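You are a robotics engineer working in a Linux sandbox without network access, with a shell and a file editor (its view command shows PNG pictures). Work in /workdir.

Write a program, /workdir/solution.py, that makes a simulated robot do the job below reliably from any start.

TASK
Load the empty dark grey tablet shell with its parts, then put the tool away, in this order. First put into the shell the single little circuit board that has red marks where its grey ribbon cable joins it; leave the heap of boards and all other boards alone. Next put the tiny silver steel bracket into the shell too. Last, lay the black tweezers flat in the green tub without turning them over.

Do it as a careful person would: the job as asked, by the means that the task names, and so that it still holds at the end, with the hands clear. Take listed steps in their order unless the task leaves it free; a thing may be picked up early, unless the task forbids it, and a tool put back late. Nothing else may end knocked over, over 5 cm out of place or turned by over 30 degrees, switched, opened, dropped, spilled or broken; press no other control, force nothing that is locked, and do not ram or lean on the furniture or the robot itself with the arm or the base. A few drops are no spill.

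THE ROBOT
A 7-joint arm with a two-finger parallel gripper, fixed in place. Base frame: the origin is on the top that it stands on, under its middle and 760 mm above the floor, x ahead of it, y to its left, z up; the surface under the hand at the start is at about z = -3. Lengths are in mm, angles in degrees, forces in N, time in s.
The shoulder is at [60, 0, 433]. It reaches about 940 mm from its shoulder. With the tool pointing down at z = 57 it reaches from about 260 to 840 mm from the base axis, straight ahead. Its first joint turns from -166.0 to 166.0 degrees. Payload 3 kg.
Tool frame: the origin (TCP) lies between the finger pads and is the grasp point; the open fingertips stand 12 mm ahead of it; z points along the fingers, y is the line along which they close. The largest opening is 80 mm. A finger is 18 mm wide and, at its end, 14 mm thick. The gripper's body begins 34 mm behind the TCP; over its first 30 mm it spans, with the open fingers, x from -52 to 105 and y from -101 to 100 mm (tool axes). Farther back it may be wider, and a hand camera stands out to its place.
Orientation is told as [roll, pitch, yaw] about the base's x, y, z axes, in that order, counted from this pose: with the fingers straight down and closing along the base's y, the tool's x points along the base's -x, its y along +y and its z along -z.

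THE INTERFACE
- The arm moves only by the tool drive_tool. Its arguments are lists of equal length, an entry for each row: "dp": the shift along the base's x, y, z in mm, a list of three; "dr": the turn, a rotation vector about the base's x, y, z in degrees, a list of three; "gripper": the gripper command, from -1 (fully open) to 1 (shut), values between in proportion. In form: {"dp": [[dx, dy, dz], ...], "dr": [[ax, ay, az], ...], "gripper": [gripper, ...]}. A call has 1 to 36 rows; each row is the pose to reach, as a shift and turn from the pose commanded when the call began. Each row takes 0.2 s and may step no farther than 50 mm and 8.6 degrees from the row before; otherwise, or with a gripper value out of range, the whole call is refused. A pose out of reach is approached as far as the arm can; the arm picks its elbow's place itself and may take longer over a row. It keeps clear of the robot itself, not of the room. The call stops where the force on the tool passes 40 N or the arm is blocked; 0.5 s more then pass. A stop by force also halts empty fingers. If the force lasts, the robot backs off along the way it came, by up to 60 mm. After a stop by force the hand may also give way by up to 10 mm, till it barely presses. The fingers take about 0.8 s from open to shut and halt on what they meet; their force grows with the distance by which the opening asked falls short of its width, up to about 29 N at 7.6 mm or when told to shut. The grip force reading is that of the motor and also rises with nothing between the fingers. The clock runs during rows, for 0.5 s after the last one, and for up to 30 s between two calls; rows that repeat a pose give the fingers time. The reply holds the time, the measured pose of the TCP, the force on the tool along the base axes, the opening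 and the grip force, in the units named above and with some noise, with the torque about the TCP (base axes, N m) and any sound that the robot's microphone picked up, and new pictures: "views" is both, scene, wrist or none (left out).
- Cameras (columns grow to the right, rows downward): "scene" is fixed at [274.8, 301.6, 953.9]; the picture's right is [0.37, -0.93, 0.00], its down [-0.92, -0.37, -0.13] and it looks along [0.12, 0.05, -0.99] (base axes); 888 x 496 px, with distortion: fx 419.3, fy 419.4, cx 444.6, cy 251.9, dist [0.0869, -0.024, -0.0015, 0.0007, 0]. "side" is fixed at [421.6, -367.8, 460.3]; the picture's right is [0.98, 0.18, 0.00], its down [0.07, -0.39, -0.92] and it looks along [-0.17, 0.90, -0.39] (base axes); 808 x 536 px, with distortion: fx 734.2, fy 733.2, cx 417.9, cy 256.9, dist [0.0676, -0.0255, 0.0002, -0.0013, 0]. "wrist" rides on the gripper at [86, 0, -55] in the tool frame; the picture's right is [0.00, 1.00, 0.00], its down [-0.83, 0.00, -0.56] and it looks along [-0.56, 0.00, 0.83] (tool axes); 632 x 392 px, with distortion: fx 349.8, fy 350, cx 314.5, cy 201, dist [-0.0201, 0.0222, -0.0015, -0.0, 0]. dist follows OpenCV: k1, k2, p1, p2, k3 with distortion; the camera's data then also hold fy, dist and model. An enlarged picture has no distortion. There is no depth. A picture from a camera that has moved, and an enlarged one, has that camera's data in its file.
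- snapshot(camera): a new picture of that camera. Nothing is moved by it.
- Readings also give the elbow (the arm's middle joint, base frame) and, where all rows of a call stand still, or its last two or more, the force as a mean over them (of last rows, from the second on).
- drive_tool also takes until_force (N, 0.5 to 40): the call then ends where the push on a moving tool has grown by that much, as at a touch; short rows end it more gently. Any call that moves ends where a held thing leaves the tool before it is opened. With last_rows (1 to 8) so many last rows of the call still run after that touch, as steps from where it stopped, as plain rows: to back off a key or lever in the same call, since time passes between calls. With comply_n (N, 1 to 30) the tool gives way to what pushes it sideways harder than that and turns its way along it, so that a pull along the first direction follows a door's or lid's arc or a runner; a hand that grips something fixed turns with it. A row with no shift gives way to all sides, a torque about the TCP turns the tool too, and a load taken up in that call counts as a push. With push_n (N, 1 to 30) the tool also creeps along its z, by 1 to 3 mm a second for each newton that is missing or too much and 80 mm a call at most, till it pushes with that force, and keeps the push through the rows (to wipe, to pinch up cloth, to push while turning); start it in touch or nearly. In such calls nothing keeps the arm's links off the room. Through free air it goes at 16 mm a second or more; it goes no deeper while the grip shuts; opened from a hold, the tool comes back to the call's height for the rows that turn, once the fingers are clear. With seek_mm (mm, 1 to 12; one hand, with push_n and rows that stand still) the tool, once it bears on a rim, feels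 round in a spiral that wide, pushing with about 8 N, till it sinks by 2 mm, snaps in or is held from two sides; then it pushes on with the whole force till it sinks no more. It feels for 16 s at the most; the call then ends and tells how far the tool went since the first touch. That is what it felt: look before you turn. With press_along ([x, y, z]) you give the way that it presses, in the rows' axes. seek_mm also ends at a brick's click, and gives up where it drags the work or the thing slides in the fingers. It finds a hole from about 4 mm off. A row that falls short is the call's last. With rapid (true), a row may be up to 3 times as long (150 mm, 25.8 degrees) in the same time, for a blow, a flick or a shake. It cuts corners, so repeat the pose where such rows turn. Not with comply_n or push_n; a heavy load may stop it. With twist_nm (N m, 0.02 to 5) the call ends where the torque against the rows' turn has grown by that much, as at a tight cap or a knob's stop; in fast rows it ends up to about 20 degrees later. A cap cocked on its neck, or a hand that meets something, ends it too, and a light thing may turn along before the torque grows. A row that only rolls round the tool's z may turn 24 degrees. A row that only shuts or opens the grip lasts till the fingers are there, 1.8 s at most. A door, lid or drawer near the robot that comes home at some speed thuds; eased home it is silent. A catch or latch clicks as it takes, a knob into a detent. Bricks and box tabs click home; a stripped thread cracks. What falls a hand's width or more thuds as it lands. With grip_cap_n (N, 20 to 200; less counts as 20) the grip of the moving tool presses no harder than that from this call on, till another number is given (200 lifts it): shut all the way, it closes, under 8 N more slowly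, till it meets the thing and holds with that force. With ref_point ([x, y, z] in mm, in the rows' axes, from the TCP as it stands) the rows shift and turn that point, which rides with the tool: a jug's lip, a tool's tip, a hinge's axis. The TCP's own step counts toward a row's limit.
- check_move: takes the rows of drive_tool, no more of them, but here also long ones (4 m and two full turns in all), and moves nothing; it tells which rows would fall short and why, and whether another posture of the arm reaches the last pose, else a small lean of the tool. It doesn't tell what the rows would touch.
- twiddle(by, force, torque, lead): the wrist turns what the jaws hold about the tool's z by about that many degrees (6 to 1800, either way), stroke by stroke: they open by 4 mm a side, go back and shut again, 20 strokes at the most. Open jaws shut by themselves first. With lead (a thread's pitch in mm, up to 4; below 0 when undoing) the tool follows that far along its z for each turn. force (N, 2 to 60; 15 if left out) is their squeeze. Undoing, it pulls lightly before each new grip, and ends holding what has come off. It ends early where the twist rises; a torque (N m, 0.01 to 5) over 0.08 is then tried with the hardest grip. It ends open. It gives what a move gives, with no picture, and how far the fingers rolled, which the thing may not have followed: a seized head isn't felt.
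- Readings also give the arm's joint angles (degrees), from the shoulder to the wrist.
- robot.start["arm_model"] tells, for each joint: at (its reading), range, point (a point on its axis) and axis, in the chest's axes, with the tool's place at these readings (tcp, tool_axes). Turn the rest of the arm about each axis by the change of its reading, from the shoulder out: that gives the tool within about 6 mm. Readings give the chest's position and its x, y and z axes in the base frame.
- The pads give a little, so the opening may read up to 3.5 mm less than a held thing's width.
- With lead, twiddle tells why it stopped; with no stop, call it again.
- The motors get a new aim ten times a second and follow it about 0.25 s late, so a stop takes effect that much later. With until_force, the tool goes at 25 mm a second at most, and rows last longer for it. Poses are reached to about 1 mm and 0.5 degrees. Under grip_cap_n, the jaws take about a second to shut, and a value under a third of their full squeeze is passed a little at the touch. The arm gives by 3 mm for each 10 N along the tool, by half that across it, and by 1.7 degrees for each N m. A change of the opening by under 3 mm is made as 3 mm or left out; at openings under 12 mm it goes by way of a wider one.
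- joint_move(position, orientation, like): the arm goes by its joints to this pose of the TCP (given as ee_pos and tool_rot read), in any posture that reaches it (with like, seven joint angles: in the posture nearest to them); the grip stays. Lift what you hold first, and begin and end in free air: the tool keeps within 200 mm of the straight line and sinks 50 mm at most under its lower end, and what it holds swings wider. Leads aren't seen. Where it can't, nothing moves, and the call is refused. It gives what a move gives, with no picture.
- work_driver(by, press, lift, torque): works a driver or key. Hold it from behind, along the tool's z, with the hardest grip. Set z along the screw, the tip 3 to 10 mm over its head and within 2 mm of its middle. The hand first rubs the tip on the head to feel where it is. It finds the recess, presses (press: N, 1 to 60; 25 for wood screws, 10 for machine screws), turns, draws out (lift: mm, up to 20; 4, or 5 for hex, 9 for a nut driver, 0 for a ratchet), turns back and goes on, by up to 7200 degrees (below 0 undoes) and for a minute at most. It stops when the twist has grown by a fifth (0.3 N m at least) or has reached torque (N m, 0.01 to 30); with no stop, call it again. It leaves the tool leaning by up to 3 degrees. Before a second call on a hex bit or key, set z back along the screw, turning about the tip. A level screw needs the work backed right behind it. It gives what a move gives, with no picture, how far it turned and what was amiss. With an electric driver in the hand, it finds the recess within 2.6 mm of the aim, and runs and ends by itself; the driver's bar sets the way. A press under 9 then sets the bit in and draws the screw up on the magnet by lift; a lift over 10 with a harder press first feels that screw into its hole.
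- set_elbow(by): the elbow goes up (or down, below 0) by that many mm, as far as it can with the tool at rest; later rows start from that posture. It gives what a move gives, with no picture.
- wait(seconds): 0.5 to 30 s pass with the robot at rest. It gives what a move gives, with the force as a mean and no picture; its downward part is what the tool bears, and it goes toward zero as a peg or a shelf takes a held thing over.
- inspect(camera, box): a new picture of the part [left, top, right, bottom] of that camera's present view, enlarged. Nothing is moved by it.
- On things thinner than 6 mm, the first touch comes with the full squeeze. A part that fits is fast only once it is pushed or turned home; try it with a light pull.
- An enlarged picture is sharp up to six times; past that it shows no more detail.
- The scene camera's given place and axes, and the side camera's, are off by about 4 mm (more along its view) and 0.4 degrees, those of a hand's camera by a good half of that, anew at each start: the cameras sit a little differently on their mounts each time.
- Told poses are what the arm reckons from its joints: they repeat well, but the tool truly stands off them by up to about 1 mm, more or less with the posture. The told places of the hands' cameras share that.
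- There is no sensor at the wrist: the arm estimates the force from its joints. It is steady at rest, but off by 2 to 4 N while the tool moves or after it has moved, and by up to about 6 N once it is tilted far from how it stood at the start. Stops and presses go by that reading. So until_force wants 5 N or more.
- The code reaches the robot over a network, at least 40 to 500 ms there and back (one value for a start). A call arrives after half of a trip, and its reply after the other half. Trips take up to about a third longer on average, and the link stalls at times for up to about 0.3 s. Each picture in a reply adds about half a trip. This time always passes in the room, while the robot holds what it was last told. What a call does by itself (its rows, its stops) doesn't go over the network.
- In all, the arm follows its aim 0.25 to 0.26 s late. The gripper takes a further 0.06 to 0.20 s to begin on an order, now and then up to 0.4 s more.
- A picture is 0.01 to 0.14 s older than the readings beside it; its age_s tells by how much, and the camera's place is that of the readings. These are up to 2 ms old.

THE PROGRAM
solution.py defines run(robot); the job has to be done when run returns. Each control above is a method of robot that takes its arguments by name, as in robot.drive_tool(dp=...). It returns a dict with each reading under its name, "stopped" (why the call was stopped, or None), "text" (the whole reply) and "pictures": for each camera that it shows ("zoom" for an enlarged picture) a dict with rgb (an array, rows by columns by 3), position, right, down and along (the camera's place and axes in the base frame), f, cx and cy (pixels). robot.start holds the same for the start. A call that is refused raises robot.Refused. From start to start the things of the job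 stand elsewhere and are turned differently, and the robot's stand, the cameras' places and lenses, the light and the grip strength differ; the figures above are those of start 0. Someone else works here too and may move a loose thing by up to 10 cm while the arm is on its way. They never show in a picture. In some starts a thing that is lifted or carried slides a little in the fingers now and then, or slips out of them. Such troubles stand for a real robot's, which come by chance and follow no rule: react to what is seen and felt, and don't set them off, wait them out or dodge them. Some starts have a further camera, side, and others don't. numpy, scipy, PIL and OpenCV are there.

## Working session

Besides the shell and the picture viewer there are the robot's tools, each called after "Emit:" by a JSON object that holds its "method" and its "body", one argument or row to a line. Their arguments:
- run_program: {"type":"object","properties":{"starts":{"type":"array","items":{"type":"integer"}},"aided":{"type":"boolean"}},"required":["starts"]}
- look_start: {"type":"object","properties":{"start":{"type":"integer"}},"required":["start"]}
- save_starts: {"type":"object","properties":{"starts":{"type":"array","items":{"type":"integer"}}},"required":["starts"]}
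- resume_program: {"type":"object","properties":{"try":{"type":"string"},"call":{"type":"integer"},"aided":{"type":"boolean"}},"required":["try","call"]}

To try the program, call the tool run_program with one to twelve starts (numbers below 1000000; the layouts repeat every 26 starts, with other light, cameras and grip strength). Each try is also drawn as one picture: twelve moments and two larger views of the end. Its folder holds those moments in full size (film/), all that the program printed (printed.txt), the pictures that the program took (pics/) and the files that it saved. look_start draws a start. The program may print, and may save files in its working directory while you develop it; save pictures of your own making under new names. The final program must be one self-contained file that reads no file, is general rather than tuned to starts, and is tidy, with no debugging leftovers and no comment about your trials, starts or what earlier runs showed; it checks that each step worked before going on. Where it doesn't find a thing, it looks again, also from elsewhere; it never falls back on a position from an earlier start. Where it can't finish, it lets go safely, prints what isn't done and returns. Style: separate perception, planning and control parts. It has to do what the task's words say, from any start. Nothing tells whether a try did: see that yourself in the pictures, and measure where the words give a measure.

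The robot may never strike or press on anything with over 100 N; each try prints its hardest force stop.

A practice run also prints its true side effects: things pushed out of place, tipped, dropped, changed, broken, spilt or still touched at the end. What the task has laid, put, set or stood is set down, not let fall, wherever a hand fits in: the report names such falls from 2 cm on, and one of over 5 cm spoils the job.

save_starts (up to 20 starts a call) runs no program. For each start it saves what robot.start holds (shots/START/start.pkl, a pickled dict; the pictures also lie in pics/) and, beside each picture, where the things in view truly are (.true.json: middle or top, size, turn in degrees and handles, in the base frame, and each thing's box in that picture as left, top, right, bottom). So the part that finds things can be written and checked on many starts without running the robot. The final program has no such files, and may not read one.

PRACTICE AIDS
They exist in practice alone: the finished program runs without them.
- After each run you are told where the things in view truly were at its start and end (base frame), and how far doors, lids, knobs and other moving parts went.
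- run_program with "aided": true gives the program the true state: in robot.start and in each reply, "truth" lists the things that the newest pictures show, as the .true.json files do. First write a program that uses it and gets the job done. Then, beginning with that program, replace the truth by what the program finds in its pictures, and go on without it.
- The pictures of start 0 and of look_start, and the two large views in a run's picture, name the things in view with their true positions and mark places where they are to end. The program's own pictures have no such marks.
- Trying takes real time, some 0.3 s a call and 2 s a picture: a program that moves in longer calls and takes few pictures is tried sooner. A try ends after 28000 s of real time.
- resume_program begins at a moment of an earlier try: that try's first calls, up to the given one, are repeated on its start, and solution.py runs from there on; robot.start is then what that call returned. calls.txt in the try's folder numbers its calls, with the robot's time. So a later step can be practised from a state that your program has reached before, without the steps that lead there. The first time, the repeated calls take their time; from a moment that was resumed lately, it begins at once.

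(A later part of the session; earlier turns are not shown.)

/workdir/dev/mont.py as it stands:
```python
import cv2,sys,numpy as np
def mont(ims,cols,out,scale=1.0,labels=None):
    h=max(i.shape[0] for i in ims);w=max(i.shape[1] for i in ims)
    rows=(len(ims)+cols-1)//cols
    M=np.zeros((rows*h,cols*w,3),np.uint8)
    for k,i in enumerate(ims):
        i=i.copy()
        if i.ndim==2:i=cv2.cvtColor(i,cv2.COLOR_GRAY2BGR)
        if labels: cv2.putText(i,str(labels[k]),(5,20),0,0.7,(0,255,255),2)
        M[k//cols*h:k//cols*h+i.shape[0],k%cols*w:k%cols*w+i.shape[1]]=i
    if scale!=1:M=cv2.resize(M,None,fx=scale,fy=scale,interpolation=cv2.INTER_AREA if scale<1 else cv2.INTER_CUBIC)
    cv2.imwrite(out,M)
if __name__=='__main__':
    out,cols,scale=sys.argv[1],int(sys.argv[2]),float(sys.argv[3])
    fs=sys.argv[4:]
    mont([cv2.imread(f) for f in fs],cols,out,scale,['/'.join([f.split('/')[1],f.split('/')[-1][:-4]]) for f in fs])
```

```bash
cd /workdir; ls -R runs/003_start0; cut -c1-900 runs/003_start0/printed.txt | head -70; cat runs/003_start0/calls.txt | cut -c1-200
```

```text
runs/003_start0:
calls.txt
film
film.png
log.pkl
pics
printed.txt
solution.py

runs/003_start0/film:
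00_0s.png
01_0s.png
02_6s.png
03_6s.png
04_13s.png
05_13s.png
06_18s.png
07_18s.png
08_20s.png
09_20s.png
10_21s.png
11_21s.png

runs/003_start0/pics:
000_scene.json
000_scene.png
000_side.json
000_side.png
000_wrist.json
000_wrist.png
001_zoom.json
001_zoom.png
002_zoom.json
002_zoom.png
003_zoom.json
003_zoom.png
004_zoom.json
004_zoom.png
005_zoom.json
005_zoom.png
008_scene.json
008_scene.png
008_wrist.json
008_wrist.png
009_zoom.json
009_zoom.png
012_scene.json
012_scene.png
012_wrist.json
012_wrist.png
013_zoom.json
013_zoom.png
017_scene.json
017_scene.png
017_wrist.json
017_wrist.png
018_zoom.json
018_zoom.png
dict_keys(['returned board', 'tablet shell', 'steel bracket', 'tweezers', 'green pass tub inside', 'foam sheet', 'charging board', 'belt tray', 'face-down charging board'])
3.40 times; it has an f, cx and cy of its own {'position': array([274.8, 301.6, 953.9]), 'right': array([ 0.373 , -0.9278,  0.    ]), 'down': array([-0.9204, -0.37  , -0.1261]), 'along': array([ 0.117,  0.047, -0.992]), 'f': 1423.6, 'cx': 781.3, 'cy': 436.7, 'age_s': 0.043, 'rgb': (498, 888, 3)} dict_keys(['stopped', 'text', '3.40 times; it has an f, cx and cy of its own', 'truth', 'pictures'])
3.39 times; it has an f, cx and cy of its own {'position': array([274.8, 301.6, 953.9]), 'right': array([ 0.373 , -0.9278,  0.    ]), 'down': array([-0.9204, -0.37  , -0.1261]), 'along': array([ 0.117,  0.047, -0.992]), 'f': 1420.6, 'cx': 241.4, 'cy': 379.5, 'age_s': 0.074, 'rgb': (498, 888, 3)} dict_keys(['stopped', 'text', '3.39 times; it has an f, cx and cy of its own', 'truth', 'pictures'])
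3.38 times; it has an f, cx and cy of its own {'position': array([274.8, 301.6, 953.9]), 'right': array([ 0.373 , -0.9278,  0.    ]), 'down': array([-0.9204, -0.37  , -0.1261]), 'along': array([ 0.117,  0.047, -0.992]), 'f': 1418.3, 'cx': 670.2, 'cy': 100.9, 'age_s': 0.085, 'rgb': (498, 888, 3)} dict_keys(['stopped', 'text', '3.38 times; it has an f, cx and cy of its own', 'truth', 'pictures'])
4.49 times; it has an f, cx and cy of its own {'position': array([ 421.6, -367.8,  460.3]), 'right': array([0.9838, 0.1795, 0.    ]), 'down': array([ 0.0707, -0.3873, -0.9192]), 'along': array([-0.165 ,  0.9043, -0.3937]), 'f': 3293.0, 'cx': -124.0, 'cy': 219.5, 'age_s': 0.071, 'rgb': (539, 808, 3)} dict_keys(['stopped', 'text', '4.49 times; it has an f, cx and cy of its own', 'truth', 'pictures'])
6.01 times; it has an f, cx and cy of its own {'position': array([ 421.6, -367.8,  460.3]), 'right': array([0.9838, 0.1795, 0.    ]), 'down': array([ 0.0707, -0.3873, -0.9192]), 'along': array([-0.165 ,  0.9043, -0.3937]), 'f': 4415.0, 'cx': -871.9, 'cy': -870.5, 'age_s': 0.082, 'rgb': (539, 808, 3)} dict_keys(['stopped', 'text', '6.01 times; it has an f, cx and cy of its own', 'truth', 'pictures'])
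{'stopped': None, 'text': 'would fall short: row 1, 2 (row 1: the arm is stretched; short by 207.0 mm and 0.0 degrees; another posture of the arm reaches the last pose)', 'would fall short': 'row 1, 2 (row 1: the arm is stretched; short by 207.0 mm and 0.0 degrees; another posture of the arm reaches the last pose)', 'truth': [{'name': 'returned board', 'centre': [417.0, 601.0, 34.0], 'size': [26.0, 44.0, 3.0], 'yaw': -45.0, 'tilt': 0, 'foot_top_z': [32.0, 35.0]}, {'name': 'tablet shell', 'centre': [236.0, 449.0, 5.0], 'size': [146.0, 236.0, 8.0], 'yaw': -45.0, 'tilt': 0, 'foot_top_z': [2.0, 9.0]}, {'name': 'steel bracket', 'centre': [371.0, 588.0, 34.0], 'size': [26.0, 8.0, 3.0], 'yaw': -161.0, 'tilt': 0, 'foot_top_z': [32.0, 35.0]}, {'name': 'tweezers', 'centre': [523.0, 249.0, 4.0], 'size': [120.0, 5.0, 8.0], 'yaw': 148.0, 'tilt': 1, 'foot_top_z': [-1.0, 9.0]}, {'name': 'green pass tub
time: 4.3
ee_pos: [408.2, 591.9, 250.2]
tool_rot: [0.0, 0.1, 45.2]
wrist_force: [1.5, 2.5, 0.5]
wrist_torque: [-0.17, 0.1, 0.04]
width: 80.0
grasp_force: 0.1
joint angles: [40.2, 38.3, 23.0, 93.6, -17.9, 51.9, 24.8]
elbow: [235.0, 190.0, 634.1]
joints allow a turn about the tool's z of: [130.0, -250.0]
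chest position: [0.0, 0.0, 433.0]
chest axes: [[1.0, -0.0001, 0.0], [0.0001, 1.0, 0.0], [0.0, 0.0, 1.0]]
time: 5.9
ee_pos: [407.8, 592.0, 123.6]
tool_rot: [0.0, 0.1, 45.1]
wrist_force: [1.1, 1.8, 1.3]
wrist_torque: [-0.07, 0.18, 0.16]
width: 80.0
grasp_force: 0.0
joint angles: [43.5, 51.3, 18.4, 91.1, -22.0, 41.3, 27.1]
elbow: [256.9, 222.0, 569.0]
joints allow a turn about the tool's z of: [130.0, -250.0]
chest position: [0.0, 0.0, 433.0]
chest axes: [[1.0, 0.0, 0.0], [0.0, 1.0, 0.0], [0.0, 0.0, 1.0]]
1.98 times; it has an f, cx and cy of its own {'position': array([348.3, 530.6, 179.7]), 'right': array([-7.076e-01,  7.067e-01, -5.000e-04]), 'down': array([0.5848, 0.5859, 0.5611]), 'along': array([ 0.3968,  0.3967, -0.8277]), 'f': 692.7, 'cx': 312.9, 'cy': 196.0, 'age_s': 0.039, 'rgb': (389, 632, 3)} dict_keys(['stopped', 'text', '1.98 times; it has an f, cx and cy of its own', 'truth', 'pictures'])
time: 8.0
ee_pos: [408.3, 591.7, 250.5]
tool_rot: [0.0, 0.1, 45.0]
wrist_force: [0.9, 1.3, -0.1]
wrist_torque: [0.01, 0.03, 0.02]
width: 80.0
grasp_force: 0.1
joint angles: [40.7, 38.1, 22.3, 93.8, -17.4, 51.7, 24.6]
elbow: [233.0, 190.1, 635.1]
joints allow a turn about the tool's z of: [130.0, -250.0]
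chest position: [0.0, 0.0, 433.0]
chest axes: [[1.0, 0.0, 0.0], [0.0, 1.0, 0.0], [0.0, 0.0, 1.0]]
time: 10.9
ee_pos: [515.9, 238.3, 250.2]
tool_rot: [0.1, -0.1, 58.2]
wrist_force: [0.7, 2.2, -0.9]
wrist_torque: [0.01, 0.17, 0.07]
width: 80.0
grasp_force: 0.0
joint angles: [5.9, 11.8, 21.2, 134.5, -7.3, 34.5, -25.5]
elbow: [195.8, 43.9, 727.1]
joints allow a turn about the tool's z of: [150.0, -220.0]
chest position: [0.0, 0.0, 433.0]
chest axes: [[1.0, -0.0001, 0.0], [0.0001, 1.0, 0.0], [0.0, 0.0, 1.0]]
time: 12.5
ee_pos: [516.3, 237.9, 94.0]
tool_rot: [0.0, -0.1, 58.2]
wrist_force: [0.5, 2.3, -0.5]
wrist_torque: [-0.18, 0.19, 0.0]
width: 80.0
grasp_force: 0.1
joint angles: [13.9, 34.8, 10.6, 129.9, -21.0, 16.8, -15.4]
elbow: [295.9, 74.1, 646.1]
joints allow a turn about the tool's z of: [190.0, -220.0]
chest position: [0.0, 0.0, 433.0]
chest axes: [[1.0, 0.0, 0.0], [0.0, 1.0, 0.0], [0.0, 0.0, 1.0]]
1.98 times; it has an f, cx and cy of its own {'position': array([472.2, 164.2, 149.3]), 'right': array([-8.496e-01,  5.275e-01,  4.000e-04]), 'down': array([0.4359, 0.7017, 0.5637]), 'along': array([ 0.297 ,  0.479 , -0.8261]), 'f': 692.7, 'cx': 310.9, 'cy': 196.0, 'age_s': 0.031, 'rgb': (389, 632, 3)} dict_keys(['stopped', 'text', '1.98 times; it has an f, cx and cy of its own', 'truth', 'pictures'])
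time: 14.5
1 0.2 s inspect
2 0.4 s inspect
3 0.6 s inspect
4 0.8 s inspect
5 1.0 s inspect
6 1.2 s check_move
7 4.3 s drive_tool
8 5.9 s drive_tool
9 6.3 s inspect
10 8.0 s drive_tool
11 10.9 s drive_tool
12 12.5 s drive_tool
13 12.8 s inspect
14 14.5 s drive_tool
15 18.4 s drive_tool
16 19.6 s drive_tool
17 19.9 s inspect
18 21.2 s drive_tool
```

View /workdir/runs/003_start0/film.png

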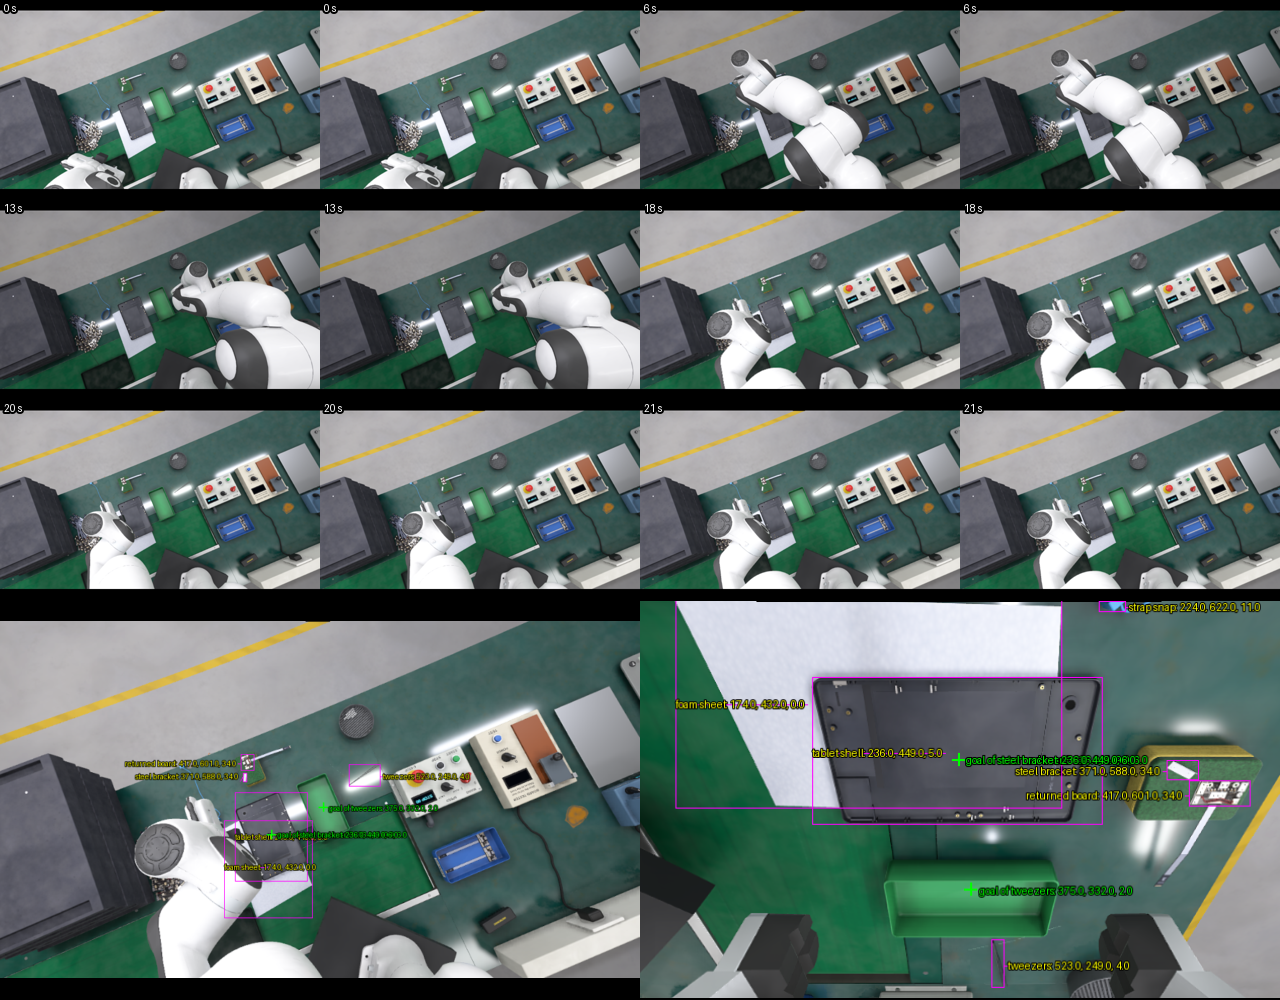

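```bash
cd /workdir; P=runs/003_start0/pics; python3 dev/mont.py v/a.png 2 1 $P/00[1-5]_zoom.png
python3 dev/mont.py v/b.png 2 1.4 $P/008_wrist.png $P/009_zoom.png $P/012_wrist.png $P/013_zoom.png $P/017_wrist.png $P/018_zoom.png
```

```text
(no output)
```

View /workdir/v/a.png

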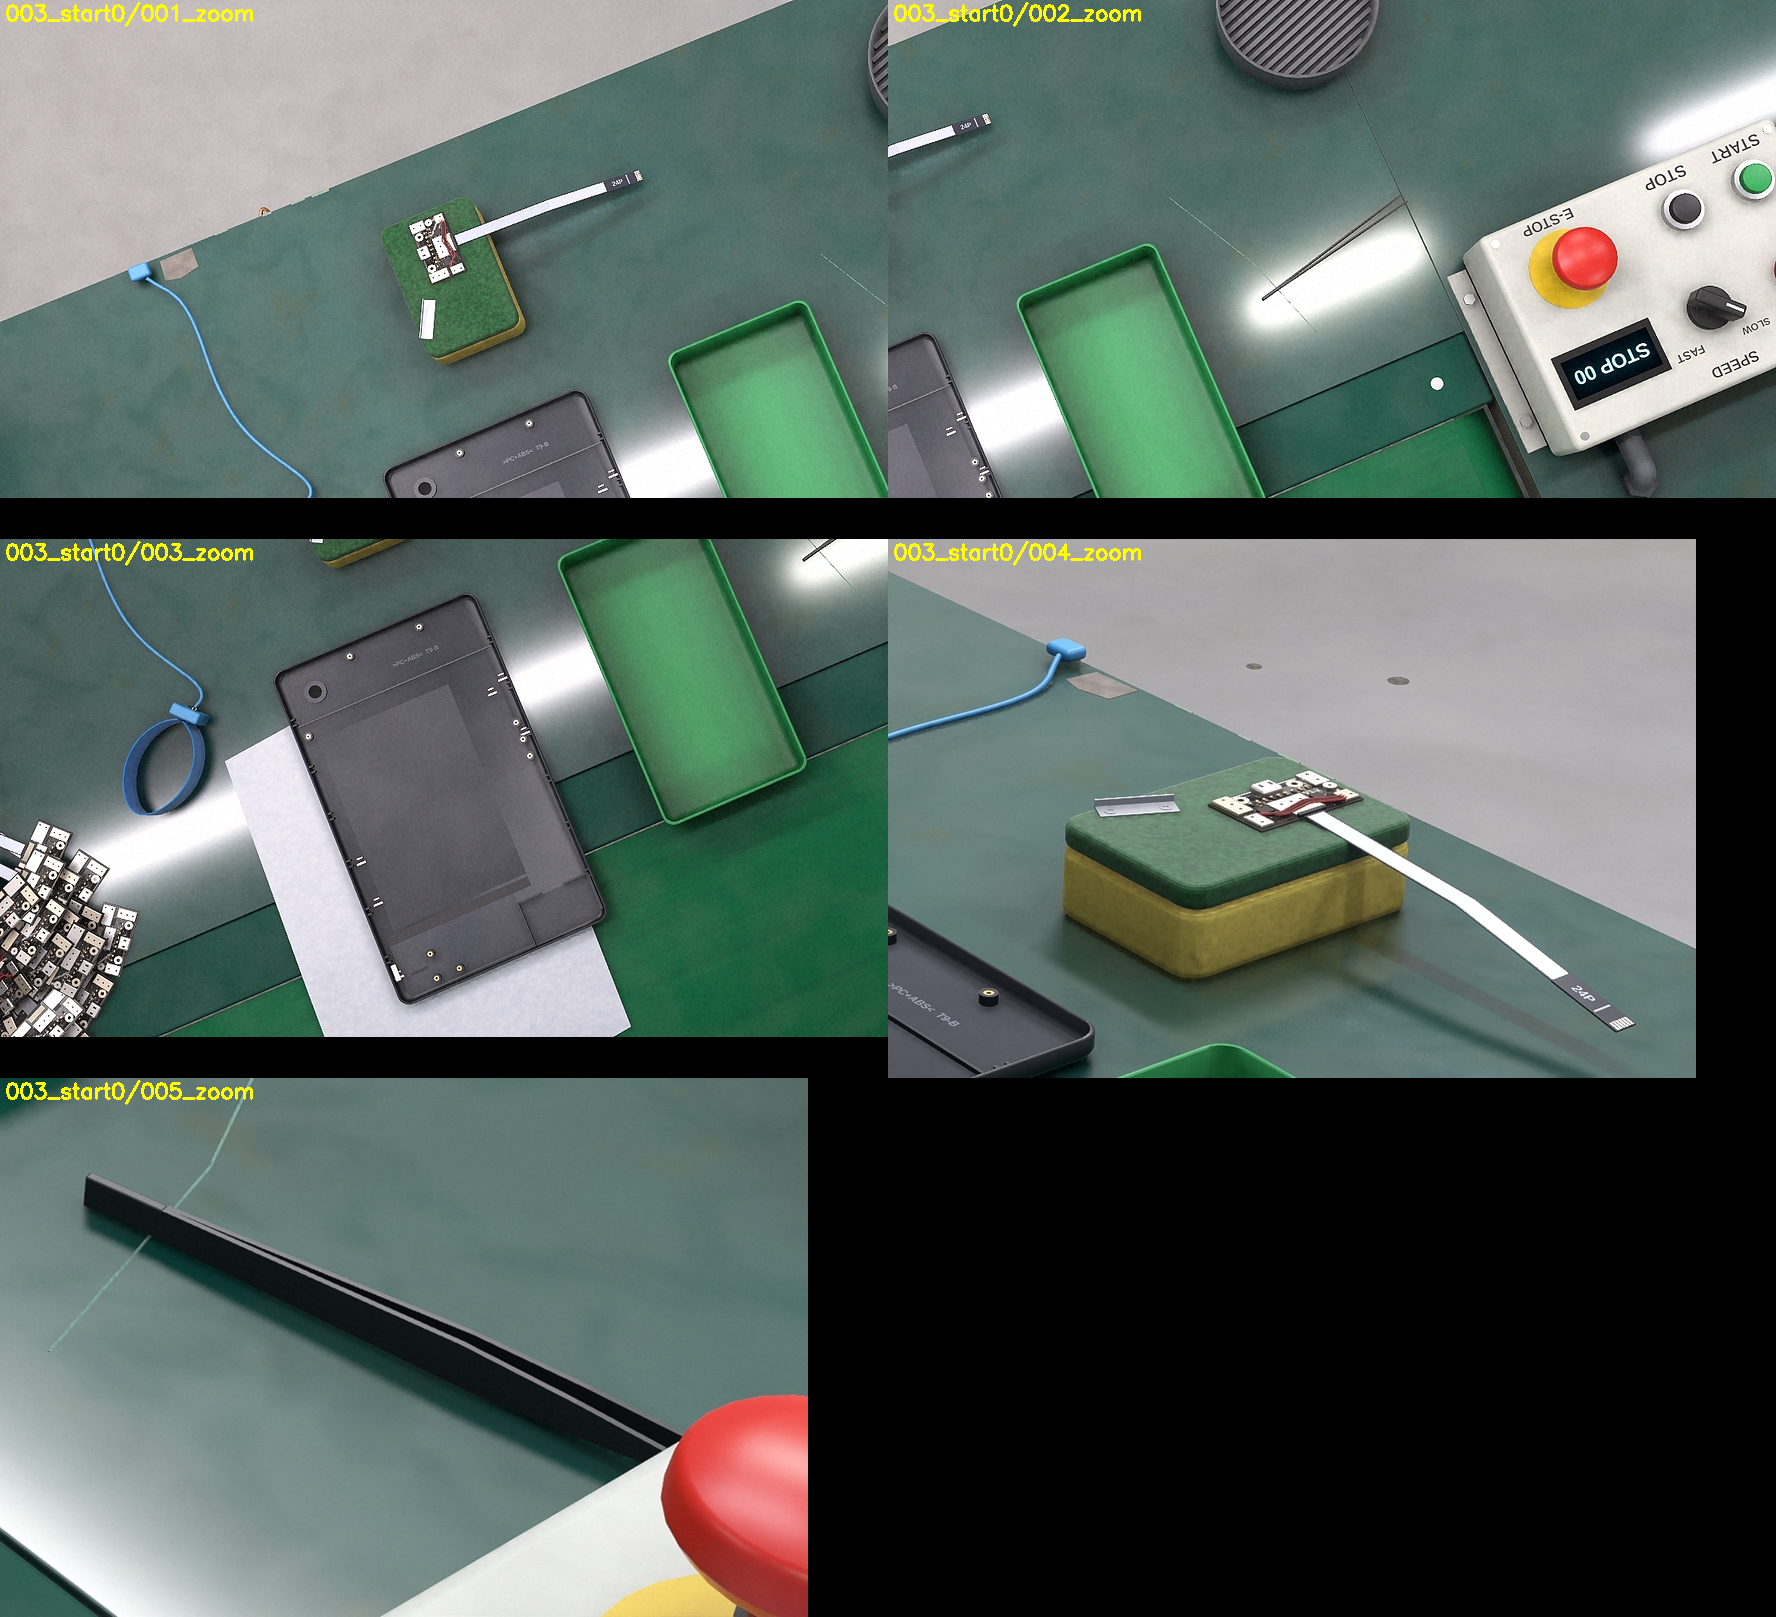

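View /workdir/v/b.png

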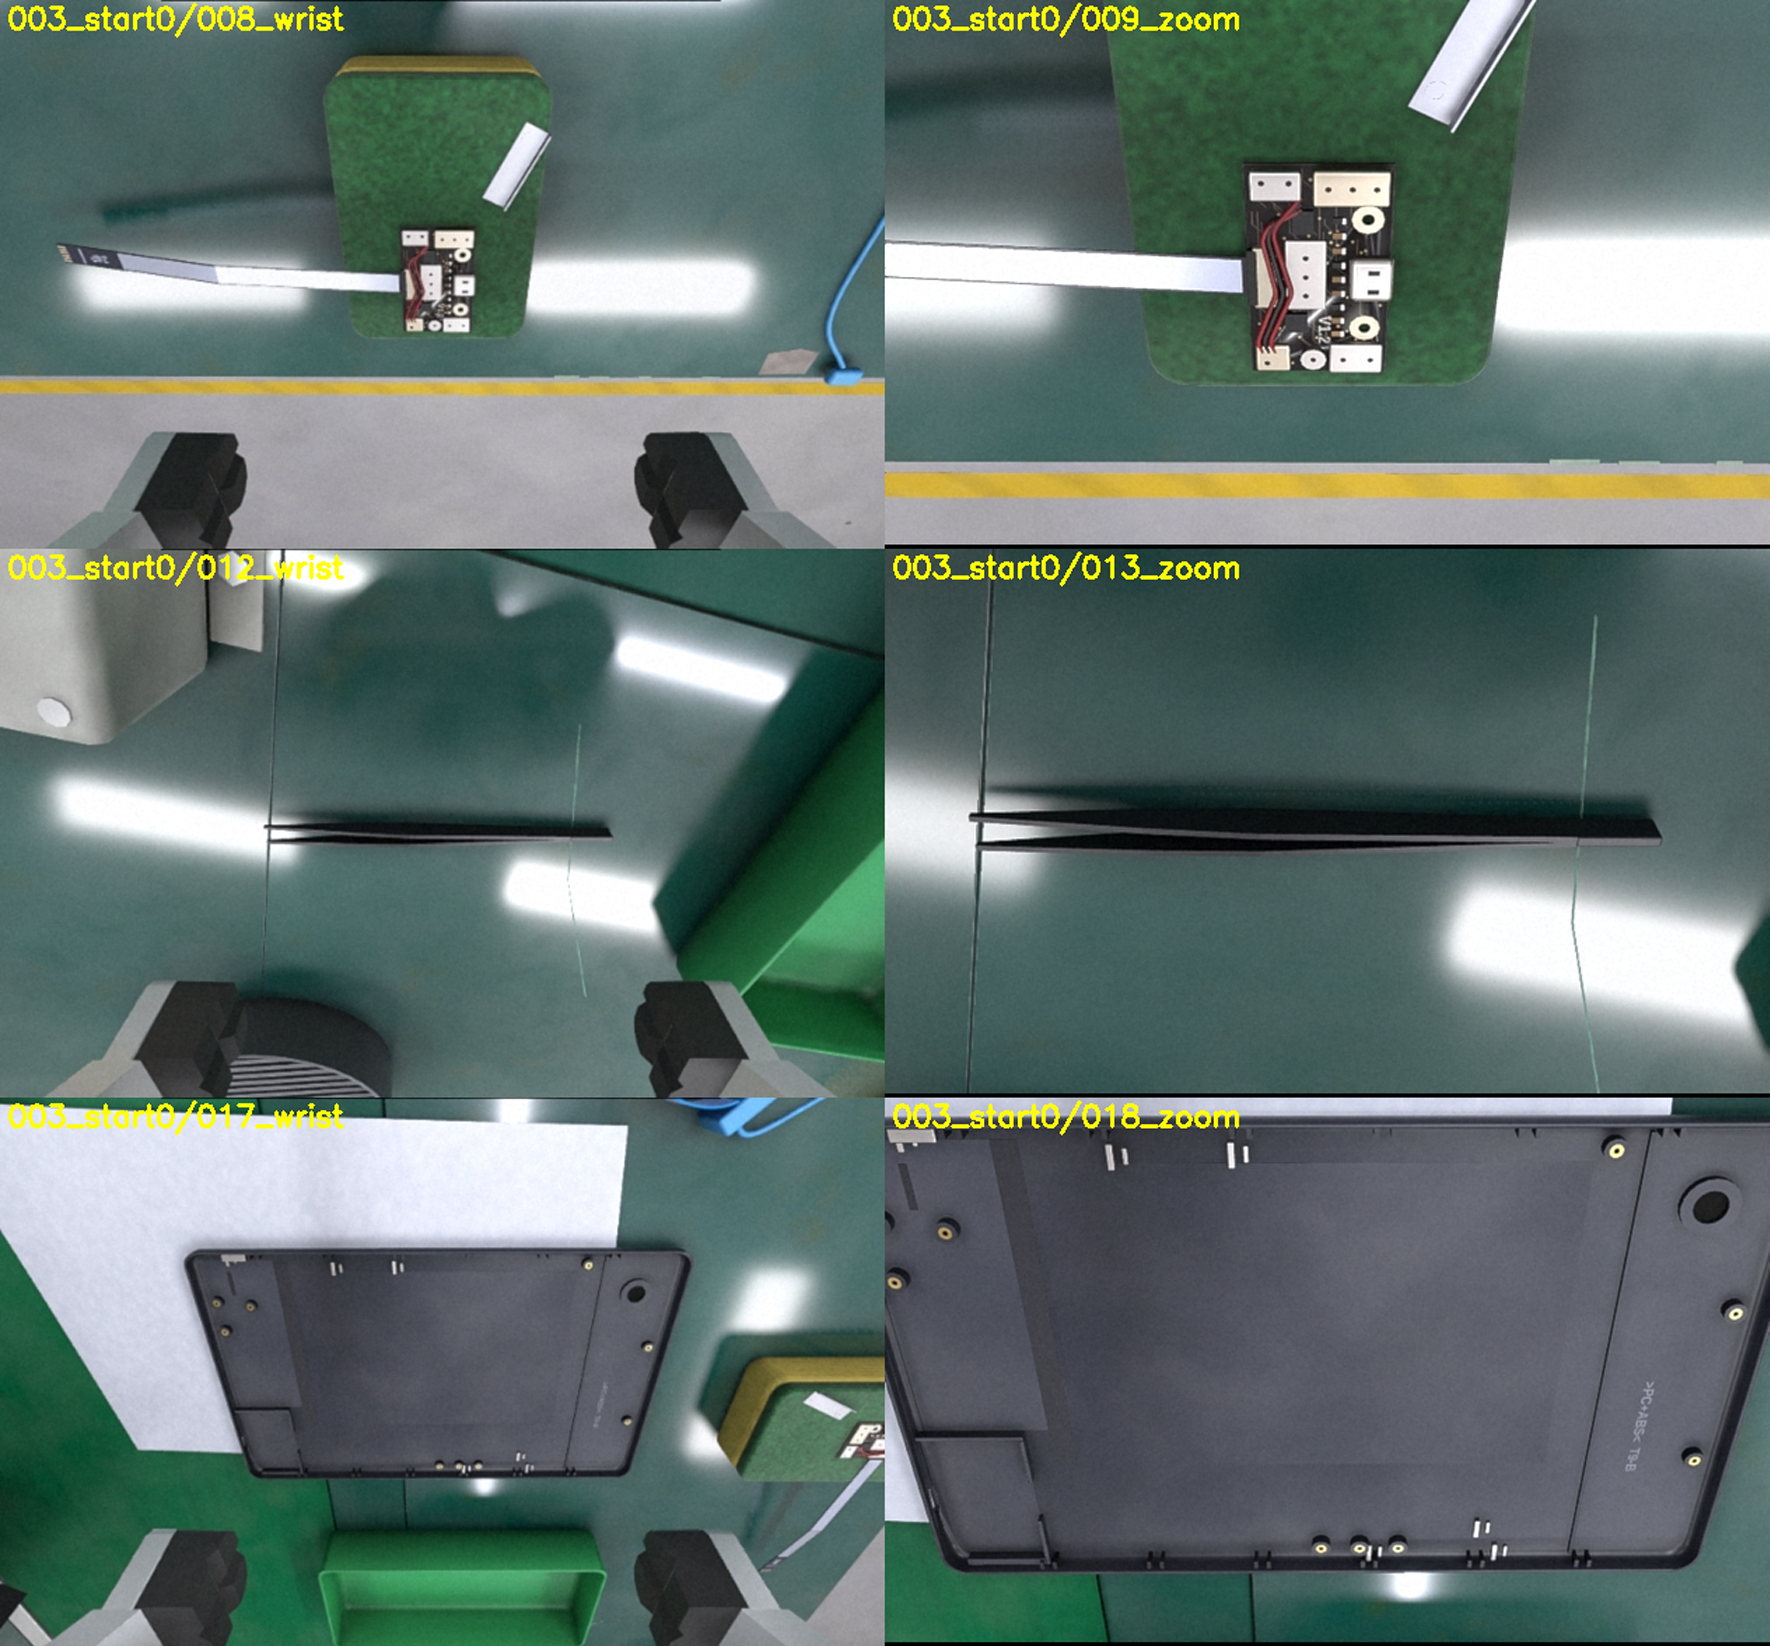

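```bash
cd /workdir; cat > dev/lib0.py <<'E'
import numpy as np, pickle
from scipy.spatial.transform import Rotation as Rot
R0=np.diag([-1.,1,-1])
def ori(yaw,pitch=0,roll=0): return Rot.from_euler('ZYX',[yaw,pitch,roll],degrees=True)
class A:
    def __init__(s,robot):
        s.r=robot;s.last=robot.start;s.g=-1;s.T={};s.upd(robot.start);s.cams=dict(robot.start['pictures'])
    def upd(s,r):
        for t in r.get('truth',[]):s.T[t['name']]=t
        if 'ee_pos' in r:s.last=r
        return r
    @property
    def pos(s):return np.array(s.last['ee_pos'])
    @property
    def R(s):return Rot.from_euler('xyz',s.last['tool_rot'],degrees=True)
    def say(s,tag):
        r=s.last
        extra={k:v for k,v in r.items() if k not in('stopped','text','time','ee_pos','tool_rot','wrist_force','wrist_torque','width','grasp_force','joint angles','elbow','chest position','chest axes','truth','pictures',"joints allow a turn about the tool's z of")}
        print(tag,r['time'],r['ee_pos'],r['tool_rot'],'F',r['wrist_force'],'w',r['width'],r['grasp_force'],r['stopped'],extra)
    def go(s,p=None,R=None,w=None,step=40,hold=1,tag='',**kw):
        p=s.pos if p is None else np.array(p,float);R=s.R if R is None else R
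        if w is not None:s.g=1-w/40
        while True:
            rv=(R*s.R.inv()).as_rotvec(degrees=True);d=p-s.pos
            n=int(max(np.linalg.norm(d)/step,np.linalg.norm(rv)/8))+1
            k=(list(np.arange(1,n+1)/n)+[1]*hold)
            r=s.upd(s.r.drive_tool(dp=[(d*x).tolist() for x in k[:36]],dr=[(rv*x).tolist() for x in k[:36]],gripper=[s.g]*len(k[:36]),**kw))
            s.say(tag)
            if len(k)<=36 or r['stopped']:return r
    def grip(s,ws,tag='grip',**kw):
        g=[1-w/40 for w in ws];s.g=g[-1]
        r=s.upd(s.r.drive_tool(dp=[[0,0,0]]*len(g),dr=[[0,0,0]]*len(g),gripper=g,**kw));s.say(tag);return r
    def rel(s,d,tag='rel',n=1,**kw):
        r=s.upd(s.r.drive_tool(dp=[list(np.array(d)*(i+1)/n) for i in range(n)],dr=[[0,0,0]]*n,gripper=[s.g]*n,**kw));s.say(tag);return r
    def snap(s,c):
        r=s.upd(s.r.snapshot(camera=c));s.cams[c]=r['pictures'][c];return r
    def zoom(s,name,P,w=130):
        c=s.cams[name];d=np.array(P)-c['position'];z=d@c['along']
        u,v=c['cx']+c['f']*(d@c['right'])/z,c['cy']+c['f']*(d@c['down'])/z
        try:return s.upd(s.r.inspect(camera=name,box=[int(u-w/2),int(v-w/3.3),int(u+w/2),int(v+w/3.3)]))
        except s.r.Refused as e:print('refused',e)
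    def t(s,n):
        t=s.T[n];print('   TRUTH',n,t.get('centre'),t.get('yaw'),t.get('tilt'),t.get('foot_top_z'));return t
E
cat dev/lib0.py - > solution.py <<'E'
def run(robot):
    a=A(robot)
    B=np.array(a.t('returned board')['centre'])
    S=np.array(a.t('tablet shell')['centre'])
    a.go([330,200,200],ori(100),w=20)
    a.go([330,200,130],ori(100),w=20);a.zoom('side',a.pos+[0,0,20],300);a.zoom('side',a.pos+[0,0,10],130)
    a.go(None,ori(10),w=20);a.zoom('side',a.pos+[0,0,20],300);a.zoom('side',a.pos+[0,0,10],130)
    a.go([B[0],B[1],130],ori(-45),w=56,views='wrist')
    B=np.array(a.t('returned board')['centre'])
    a.go([B[0],B[1],50],ori(-45),views='wrist')
    for i in range(10):
        a.rel([0,0,-1])
        if a.last['wrist_force'][2]>7:break
    a.zoom('side',a.pos,130)
    a.rel([0,0,1.5])
    a.grip([52,48,44,40,36,36],views='wrist');a.zoom('side',a.pos,130);a.t('returned board')
    a.rel([0,0,30],n=4,views='wrist');a.zoom('side',a.pos,130);a.t('returned board')
    P=S-60*np.array([.707,.707,0])
    a.go([P[0],P[1],75],ori(45),step=25,views='wrist');a.t('returned board')
    a.go([P[0],P[1],22],ori(45),step=10);a.zoom('side',S,260);a.t('returned board')
    a.go([P[0],P[1],10],ori(45),step=0.6,until_force=5,views='wrist');a.t('returned board')
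    a.rel([0,0,1.5])
    a.grip([44,48,52,56,56]);a.rel([0,0,40],n=4,views='wrist');a.zoom('side',S,260);B=np.array(a.t('returned board')['centre'])
    a.go([B[0],B[1],22],ori(45),step=10)
    a.go([B[0],B[1],10],ori(45),step=0.6,until_force=5)
    a.rel([0,0,1])
    a.grip([52,48,44,40,36,36]);a.rel([0,0,10],n=4,views='wrist');a.t('returned board')
    a.rel([0,0,-10],n=4);a.grip([44,48,52,56,56]);a.rel([0,0,70],n=4,views='wrist');a.t('returned board')
E
```

```text
(no output)
```

Emit:
{"method": "run_program", "body": {
  "starts": [0],
  "aided": true
}}

```text
start 0: the program ran to its end; ended at 56 s after 41 calls; force stops 0; side effects: none; picture: runs/004_start0/film.png
truly, at the start (base frame, mm): returned board middle [417.0, 601.0, 34.0], turned -45.0 degrees; tablet shell middle [236.0, 449.0, 5.0], turned -45.0 degrees; steel bracket middle [371.0, 588.0, 34.0], turned -161.0 degrees; tweezers middle [523.0, 249.0, 4.0], turned 148.0 degrees; green pass tub inside top [375.0, 332.0, 2.0], turned 135.0 degrees; foam sheet middle [174.0, 432.0, 0.0], its own corners [[351.0, 472.0, 1.0], [203.0, 590.0, 1.0], [-2.0, 393.0, -2.0], [145.0, 275.0, -2.0]], 100% lying open; charging board middle [51.0, 624.0, 13.0], turned 83.0 degrees; charging board middle [26.0, 611.0, 3.0], turned 81.0 degrees; charging board middle [-10.0, 608.0, 3.0], turned 67.0 degrees; charging board middle [8.0, 624.0, 10.0], turned 71.0 degrees; belt tray middle [-131.0, 460.0, 4.0], turned 135.0 degrees; charging board middle [69.0, 611.0, 1.0], turned 97.0 degrees; charging board middle [43.0, 644.0, 15.0], turned 75.0 degrees; charging board middle [63.0, 634.0, 5.0], turned 87.0 degrees; charging board middle [61.0, 655.0, 19.0], turned 81.0 degrees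; face-down charging board middle [-6.0, 634.0, 5.0], turned 64.0 degrees
truly, at the end (base frame, mm): returned board middle [189.0, 402.0, 5.0], turned 45.0 degrees; tablet shell middle [236.0, 449.0, 5.0], turned -45.0 degrees; steel bracket middle [372.0, 588.0, 34.0], turned -162.0 degrees; tweezers middle [523.0, 249.0, 4.0], turned 148.0 degrees; green pass tub inside top [375.0, 332.0, 2.0], turned 135.0 degrees; foam sheet middle [174.0, 432.0, 0.0], its own corners [[351.0, 472.0, 1.0], [204.0, 590.0, 1.0], [-2.0, 393.0, -2.0], [145.0, 275.0, -2.0]], 100% lying open; ribbon cable middle [221.0, 434.0, 4.0], turned to 0.6 degrees (shut 0.0, open 120.0); ribbon cable middle [268.0, 481.0, 4.0], turned to -0.6 degrees (shut 0.0, open 120.0); green pass tub middle [375.0, 332.0, 18.0], turned 135.0 degrees; wrist strap middle [186.0, 622.0, 11.0], its own corners [[219.0, 624.0, 1.0], [218.0, 620.0, 1.0], [218.0, 620.0, 22.0], [218.0, 624.0, 22.0]], 17% lying open; strap snap middle [224.0, 622.0, 11.0], turned -1.0 degrees; charging board middle [69.0, 611.0, 1.0], turned 97.0 degrees; charging board middle [51.0, 624.0, 13.0], turned 83.0 degrees; charging board middle [63.0, 634.0, 5.0], turned 87.0 degrees; charging board middle [91.0, 647.0, 2.0], turned 80.0 degrees; charging board middle [26.0, 611.0, 3.0], turned 81.0 degrees
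truly, parts that move: emergency stop slides from 0 (shut) to 6 (open) mm: 0 at the start, 0 to 0 on the way, 0 at the end; tweezer leg turns from 0 (shut) to 3 (open) degrees: -0 at the start, -0 to -0 on the way, -0 at the end; belt speed dial turns from 0 (shut) to 90 (open) degrees: 0 at the start, 0 to 0 on the way, 0 at the end; ribbon cable turns from 0 (shut) to 120 (open) degrees: -0.6 at the start, -0.6 to -0.6 on the way, -0.6 at the end; belt stop button slides from 0 (shut) to 4 (open) mm: -0 at the start, -0 to -0 on the way, -0 at the end; ribbon cable turns from 0 (shut) to 120 (open) degrees: -0.6 at the start, -0.6 to -0.6 on the way, -0.6 at the end; belt mains switch turns from 0 (shut) to 90 (open) degrees: 90 at the start, 90 to 90 on the way, 90 at the end; ribbon cable turns from 0 (shut) to 120 (open) degrees: 0.6 at the start, 0.6 to 0.6 on the way, 0.6 at the end
02, 0.65, 3.13]}
   TRUTH returned board [417.0, 601.0, 33.0] -45.0 1 [31.0, 35.0]
rel 27.3 [417.5, 600.9, 70.8] [0.0, -0.1, -45.2] F [1.7, 1.3, -0.5] w 42.9 27.1 None {}
   TRUTH returned board [417.0, 601.0, 62.0] -45.0 1 [60.0, 64.0]
 30.8 [193.4, 407.1, 75.8] [0.1, 0.0, 45.3] F [2.3, 3.1, -1.8] w 42.9 28.1 None {}
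   TRUTH returned board [193.0, 408.0, 67.0] 45.0 1 [65.0, 69.0]
 33.0 [194.1, 406.6, 21.1] [0.0, 0.1, 44.8] F [1.2, 0.6, 1.0] w 42.9 27.5 None {}
   TRUTH returned board [194.0, 407.0, 12.0] 45.0 1 [10.0, 14.0]
 36.6 [193.8, 406.7, 15.3] [0.0, 0.1, 44.8] F [1.1, 1.5, 1.2] w 42.9 26.7 stopped in row 13: the force on the tool changed by as much as was asked; the commanded pose now lies on the row's line, as far along as the tool got {'stopped in row 13': "the force on the tool changed by as much as was asked; the commanded pose now lies on the row's line, as far along as the tool got"}
   TRUTH returned board [194.0, 407.0, 6.0] 45.0 1 [5.0, 8.0]
rel 37.5 [193.9, 406.6, 17.1] [0.0, 0.1, 44.8] F [1.5, 1.4, 0.2] w 42.9 27.7 None {}
grip 39.5 [193.8, 406.5, 17.0] [0.0, 0.1, 44.8] F [1.5, 1.4, 0.3] w 55.9 0.0 None {'mean force': [1.51, 1.37, 0.28]}
rel 41.0 [193.8, 406.7, 57.2] [0.1, 0.1, 44.8] F [-0.5, 1.3, -0.8] w 55.9 0.0 None {}
   TRUTH returned board [189.0, 402.0, 5.0] 45.0 0 [3.0, 6.0]
 43.0 [188.4, 401.9, 21.1] [0.0, 0.1, 45.3] F [1.0, 2.0, -0.3] w 55.9 0.0 None {}
 46.2 [189.3, 402.5, 15.3] [0.0, 0.1, 45.3] F [1.0, 1.3, 0.9] w 55.9 0.0 stopped in row 13: the force on the tool changed by as much as was asked; the commanded pose now lies on the row's line, as far along as the tool got {'stopped in row 13': "the force on the tool changed by as much as was asked; the commanded pose now lies on the row's line, as far along as the tool got"}
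rel 47.1 [188.9, 402.3, 16.5] [0.0, 0.1, 45.3] F [0.5, 1.5, -0.2] w 55.9 0.0 None {}
grip 49.1 [189.0, 402.1, 16.3] [-0.1, -0.2, 44.9] F [1.6, 1.8, -0.5] w 42.9 28.0 None {'mean force': [1.39, 1.74, -0.52]}
rel 50.6 [189.9, 402.3, 26.8] [-0.1, -0.2, 44.9] F [0.2, 1.8, -0.5] w 42.9 28.0 None {}
   TRUTH returned board [189.0, 402.0, 15.0] 45.0 0 [14.0, 17.0]
rel 52.1 [189.3, 402.0, 16.2] [-0.1, -0.1, 44.9] F [0.5, 1.8, 0.7] w 42.9 28.3 None {}
grip 54.0 [189.3, 402.0, 16.2] [-0.1, -0.2, 44.9] F [0.5, 1.9, 0.8] w 56.2 0.0 None {'mean force': [0.48, 1.88, 0.73]}
rel 55.4 [189.5, 401.8, 86.3] [-0.1, -0.2, 44.9] F [0.6, 2.0, -0.9] w 56.2 0.1 None {}
   TRUTH returned board [189.0, 402.0, 5.0] 45.0 0 [3.0, 6.0]
```

```bash
cd /workdir; D=$(ls -d runs/* | tail -1); cut -c1-330 $D/printed.txt; ls $D/pics/*.png
```

```text
   TRUTH returned board [417.0, 601.0, 34.0] -45.0 0 [32.0, 35.0]
   TRUTH tablet shell [236.0, 449.0, 5.0] -45.0 0 [2.0, 9.0]
 3.5 [330.3, 199.5, 200.3] [0.0, -0.1, 100.0] F [1.6, 1.9, -0.2] w 19.8 0.1 None {}
 4.7 [330.0, 200.2, 130.3] [-0.1, 0.0, 99.8] F [0.6, 2.4, 1.9] w 19.8 0.0 None {}
 8.4 [330.0, 200.1, 129.8] [0.2, 0.1, 10.1] F [1.3, 1.6, -1.3] w 19.8 0.0 None {}
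 12.1 [416.1, 601.0, 130.3] [-0.3, 0.1, -44.8] F [0.5, 1.5, -1.2] w 55.6 0.1 None {}
   TRUTH returned board [417.0, 601.0, 34.0] -45.0 0 [32.0, 35.0]
 13.6 [417.4, 601.1, 50.1] [0.3, -0.1, -44.8] F [1.3, 1.9, 1.1] w 55.6 0.1 None {}
rel 14.5 [417.7, 601.1, 48.9] [0.3, -0.1, -44.8] F [1.5, 2.4, 0.2] w 55.6 0.0 None {}
rel 15.3 [417.5, 601.3, 47.7] [0.3, -0.1, -44.8] F [1.5, 2.1, 0.1] w 55.6 0.0 None {}
rel 16.1 [417.6, 601.0, 46.6] [0.3, -0.1, -44.8] F [1.5, 1.9, 0.9] w 55.6 0.0 None {}
rel 17.0 [417.4, 601.3, 45.4] [0.3, -0.1, -44.8] F [1.0, 1.5, 1.1] w 55.6 0.1 None {}
rel 17.9 [417.4, 601.1, 44.8] [0.3, -0.1, -44.8] F [1.4, 1.3, 1.1] w 55.6 0.1 None {}
rel 18.7 [417.6, 601.2, 44.3] [0.2, -0.1, -44.8] F [1.4, 1.0, 2.4] w 55.6 0.0 None {}
rel 19.5 [417.6, 601.3, 43.8] [0.2, -0.1, -44.8] F [1.4, 1.2, 2.8] w 55.6 0.0 None {}
rel 20.4 [417.5, 601.4, 42.5] [0.1, -0.1, -44.8] F [1.3, 0.7, 4.4] w 55.6 0.1 None {}
rel 21.2 [417.6, 601.7, 41.8] [0.1, -0.1, -44.8] F [0.9, 1.0, 4.9] w 55.8 0.1 None {}
rel 22.1 [417.7, 601.9, 41.3] [0.1, -0.1, -44.8] F [0.4, 1.1, 4.8] w 55.8 0.4 None {}
rel 23.2 [417.7, 601.9, 42.2] [0.1, -0.1, -44.8] F [0.5, 1.2, 3.0] w 55.8 0.8 None {}
grip 25.5 [417.6, 600.9, 42.4] [0.0, 0.2, -45.2] F [-0.4, 1.1, 2.9] w 42.9 27.8 None {'mean force': [-0.02, 0.65, 3.13]}
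   TRUTH returned board [417.0, 601.0, 33.0] -45.0 1 [31.0, 35.0]
rel 27.3 [417.5, 600.9, 70.8] [0.0, -0.1, -45.2] F [1.7, 1.3, -0.5] w 42.9 27.1 None {}
   TRUTH returned board [417.0, 601.0, 62.0] -45.0 1 [60.0, 64.0]
 30.8 [193.4, 407.1, 75.8] [0.1, 0.0, 45.3] F [2.3, 3.1, -1.8] w 42.9 28.1 None {}
   TRUTH returned board [193.0, 408.0, 67.0] 45.0 1 [65.0, 69.0]
 33.0 [194.1, 406.6, 21.1] [0.0, 0.1, 44.8] F [1.2, 0.6, 1.0] w 42.9 27.5 None {}
   TRUTH returned board [194.0, 407.0, 12.0] 45.0 1 [10.0, 14.0]
 36.6 [193.8, 406.7, 15.3] [0.0, 0.1, 44.8] F [1.1, 1.5, 1.2] w 42.9 26.7 stopped in row 13: the force on the tool changed by as much as was asked; the commanded pose now lies on the row's line, as far along as the tool got {'stopped in row 13': "the force on the tool changed by as much as was asked; the commanded pose now lies 
   TRUTH returned board [194.0, 407.0, 6.0] 45.0 1 [5.0, 8.0]
rel 37.5 [193.9, 406.6, 17.1] [0.0, 0.1, 44.8] F [1.5, 1.4, 0.2] w 42.9 27.7 None {}
grip 39.5 [193.8, 406.5, 17.0] [0.0, 0.1, 44.8] F [1.5, 1.4, 0.3] w 55.9 0.0 None {'mean force': [1.51, 1.37, 0.28]}
rel 41.0 [193.8, 406.7, 57.2] [0.1, 0.1, 44.8] F [-0.5, 1.3, -0.8] w 55.9 0.0 None {}
   TRUTH returned board [189.0, 402.0, 5.0] 45.0 0 [3.0, 6.0]
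 43.0 [188.4, 401.9, 21.1] [0.0, 0.1, 45.3] F [1.0, 2.0, -0.3] w 55.9 0.0 None {}
 46.2 [189.3, 402.5, 15.3] [0.0, 0.1, 45.3] F [1.0, 1.3, 0.9] w 55.9 0.0 stopped in row 13: the force on the tool changed by as much as was asked; the commanded pose now lies on the row's line, as far along as the tool got {'stopped in row 13': "the force on the tool changed by as much as was asked; the commanded pose now lies o
rel 47.1 [188.9, 402.3, 16.5] [0.0, 0.1, 45.3] F [0.5, 1.5, -0.2] w 55.9 0.0 None {}
grip 49.1 [189.0, 402.1, 16.3] [-0.1, -0.2, 44.9] F [1.6, 1.8, -0.5] w 42.9 28.0 None {'mean force': [1.39, 1.74, -0.52]}
rel 50.6 [189.9, 402.3, 26.8] [-0.1, -0.2, 44.9] F [0.2, 1.8, -0.5] w 42.9 28.0 None {}
   TRUTH returned board [189.0, 402.0, 15.0] 45.0 0 [14.0, 17.0]
rel 52.1 [189.3, 402.0, 16.2] [-0.1, -0.1, 44.9] F [0.5, 1.8, 0.7] w 42.9 28.3 None {}
grip 54.0 [189.3, 402.0, 16.2] [-0.1, -0.2, 44.9] F [0.5, 1.9, 0.8] w 56.2 0.0 None {'mean force': [0.48, 1.88, 0.73]}
rel 55.4 [189.5, 401.8, 86.3] [-0.1, -0.2, 44.9] F [0.6, 2.0, -0.9] w 56.2 0.1 None {}
   TRUTH returned board [189.0, 402.0, 5.0] 45.0 0 [3.0, 6.0]
runs/004_start0/pics/000_scene.png
runs/004_start0/pics/000_side.png
runs/004_start0/pics/000_wrist.png
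runs/004_start0/pics/003_zoom.png
runs/004_start0/pics/004_zoom.png
runs/004_start0/pics/007_zoom.png
runs/004_start0/pics/008_zoom.png
runs/004_start0/pics/009_wrist.png
runs/004_start0/pics/011_wrist.png
runs/004_start0/pics/023_zoom.png
runs/004_start0/pics/026_wrist.png
runs/004_start0/pics/027_zoom.png
runs/004_start0/pics/028_wrist.png
runs/004_start0/pics/029_zoom.png
runs/004_start0/pics/030_wrist.png
runs/004_start0/pics/033_zoom.png
runs/004_start0/pics/034_wrist.png
runs/004_start0/pics/038_wrist.png
runs/004_start0/pics/039_zoom.png
runs/004_start0/pics/046_wrist.png
runs/004_start0/pics/049_wrist.png
```

```bash
cd /workdir; P=runs/004_start0/pics; python3 dev/mont.py v/a.png 3 0.7 $P/00[3478]_zoom.png $P/029_zoom.png $P/033_zoom.png $P/0{11,30,49}_wrist.png
```

```text
(no output)
```

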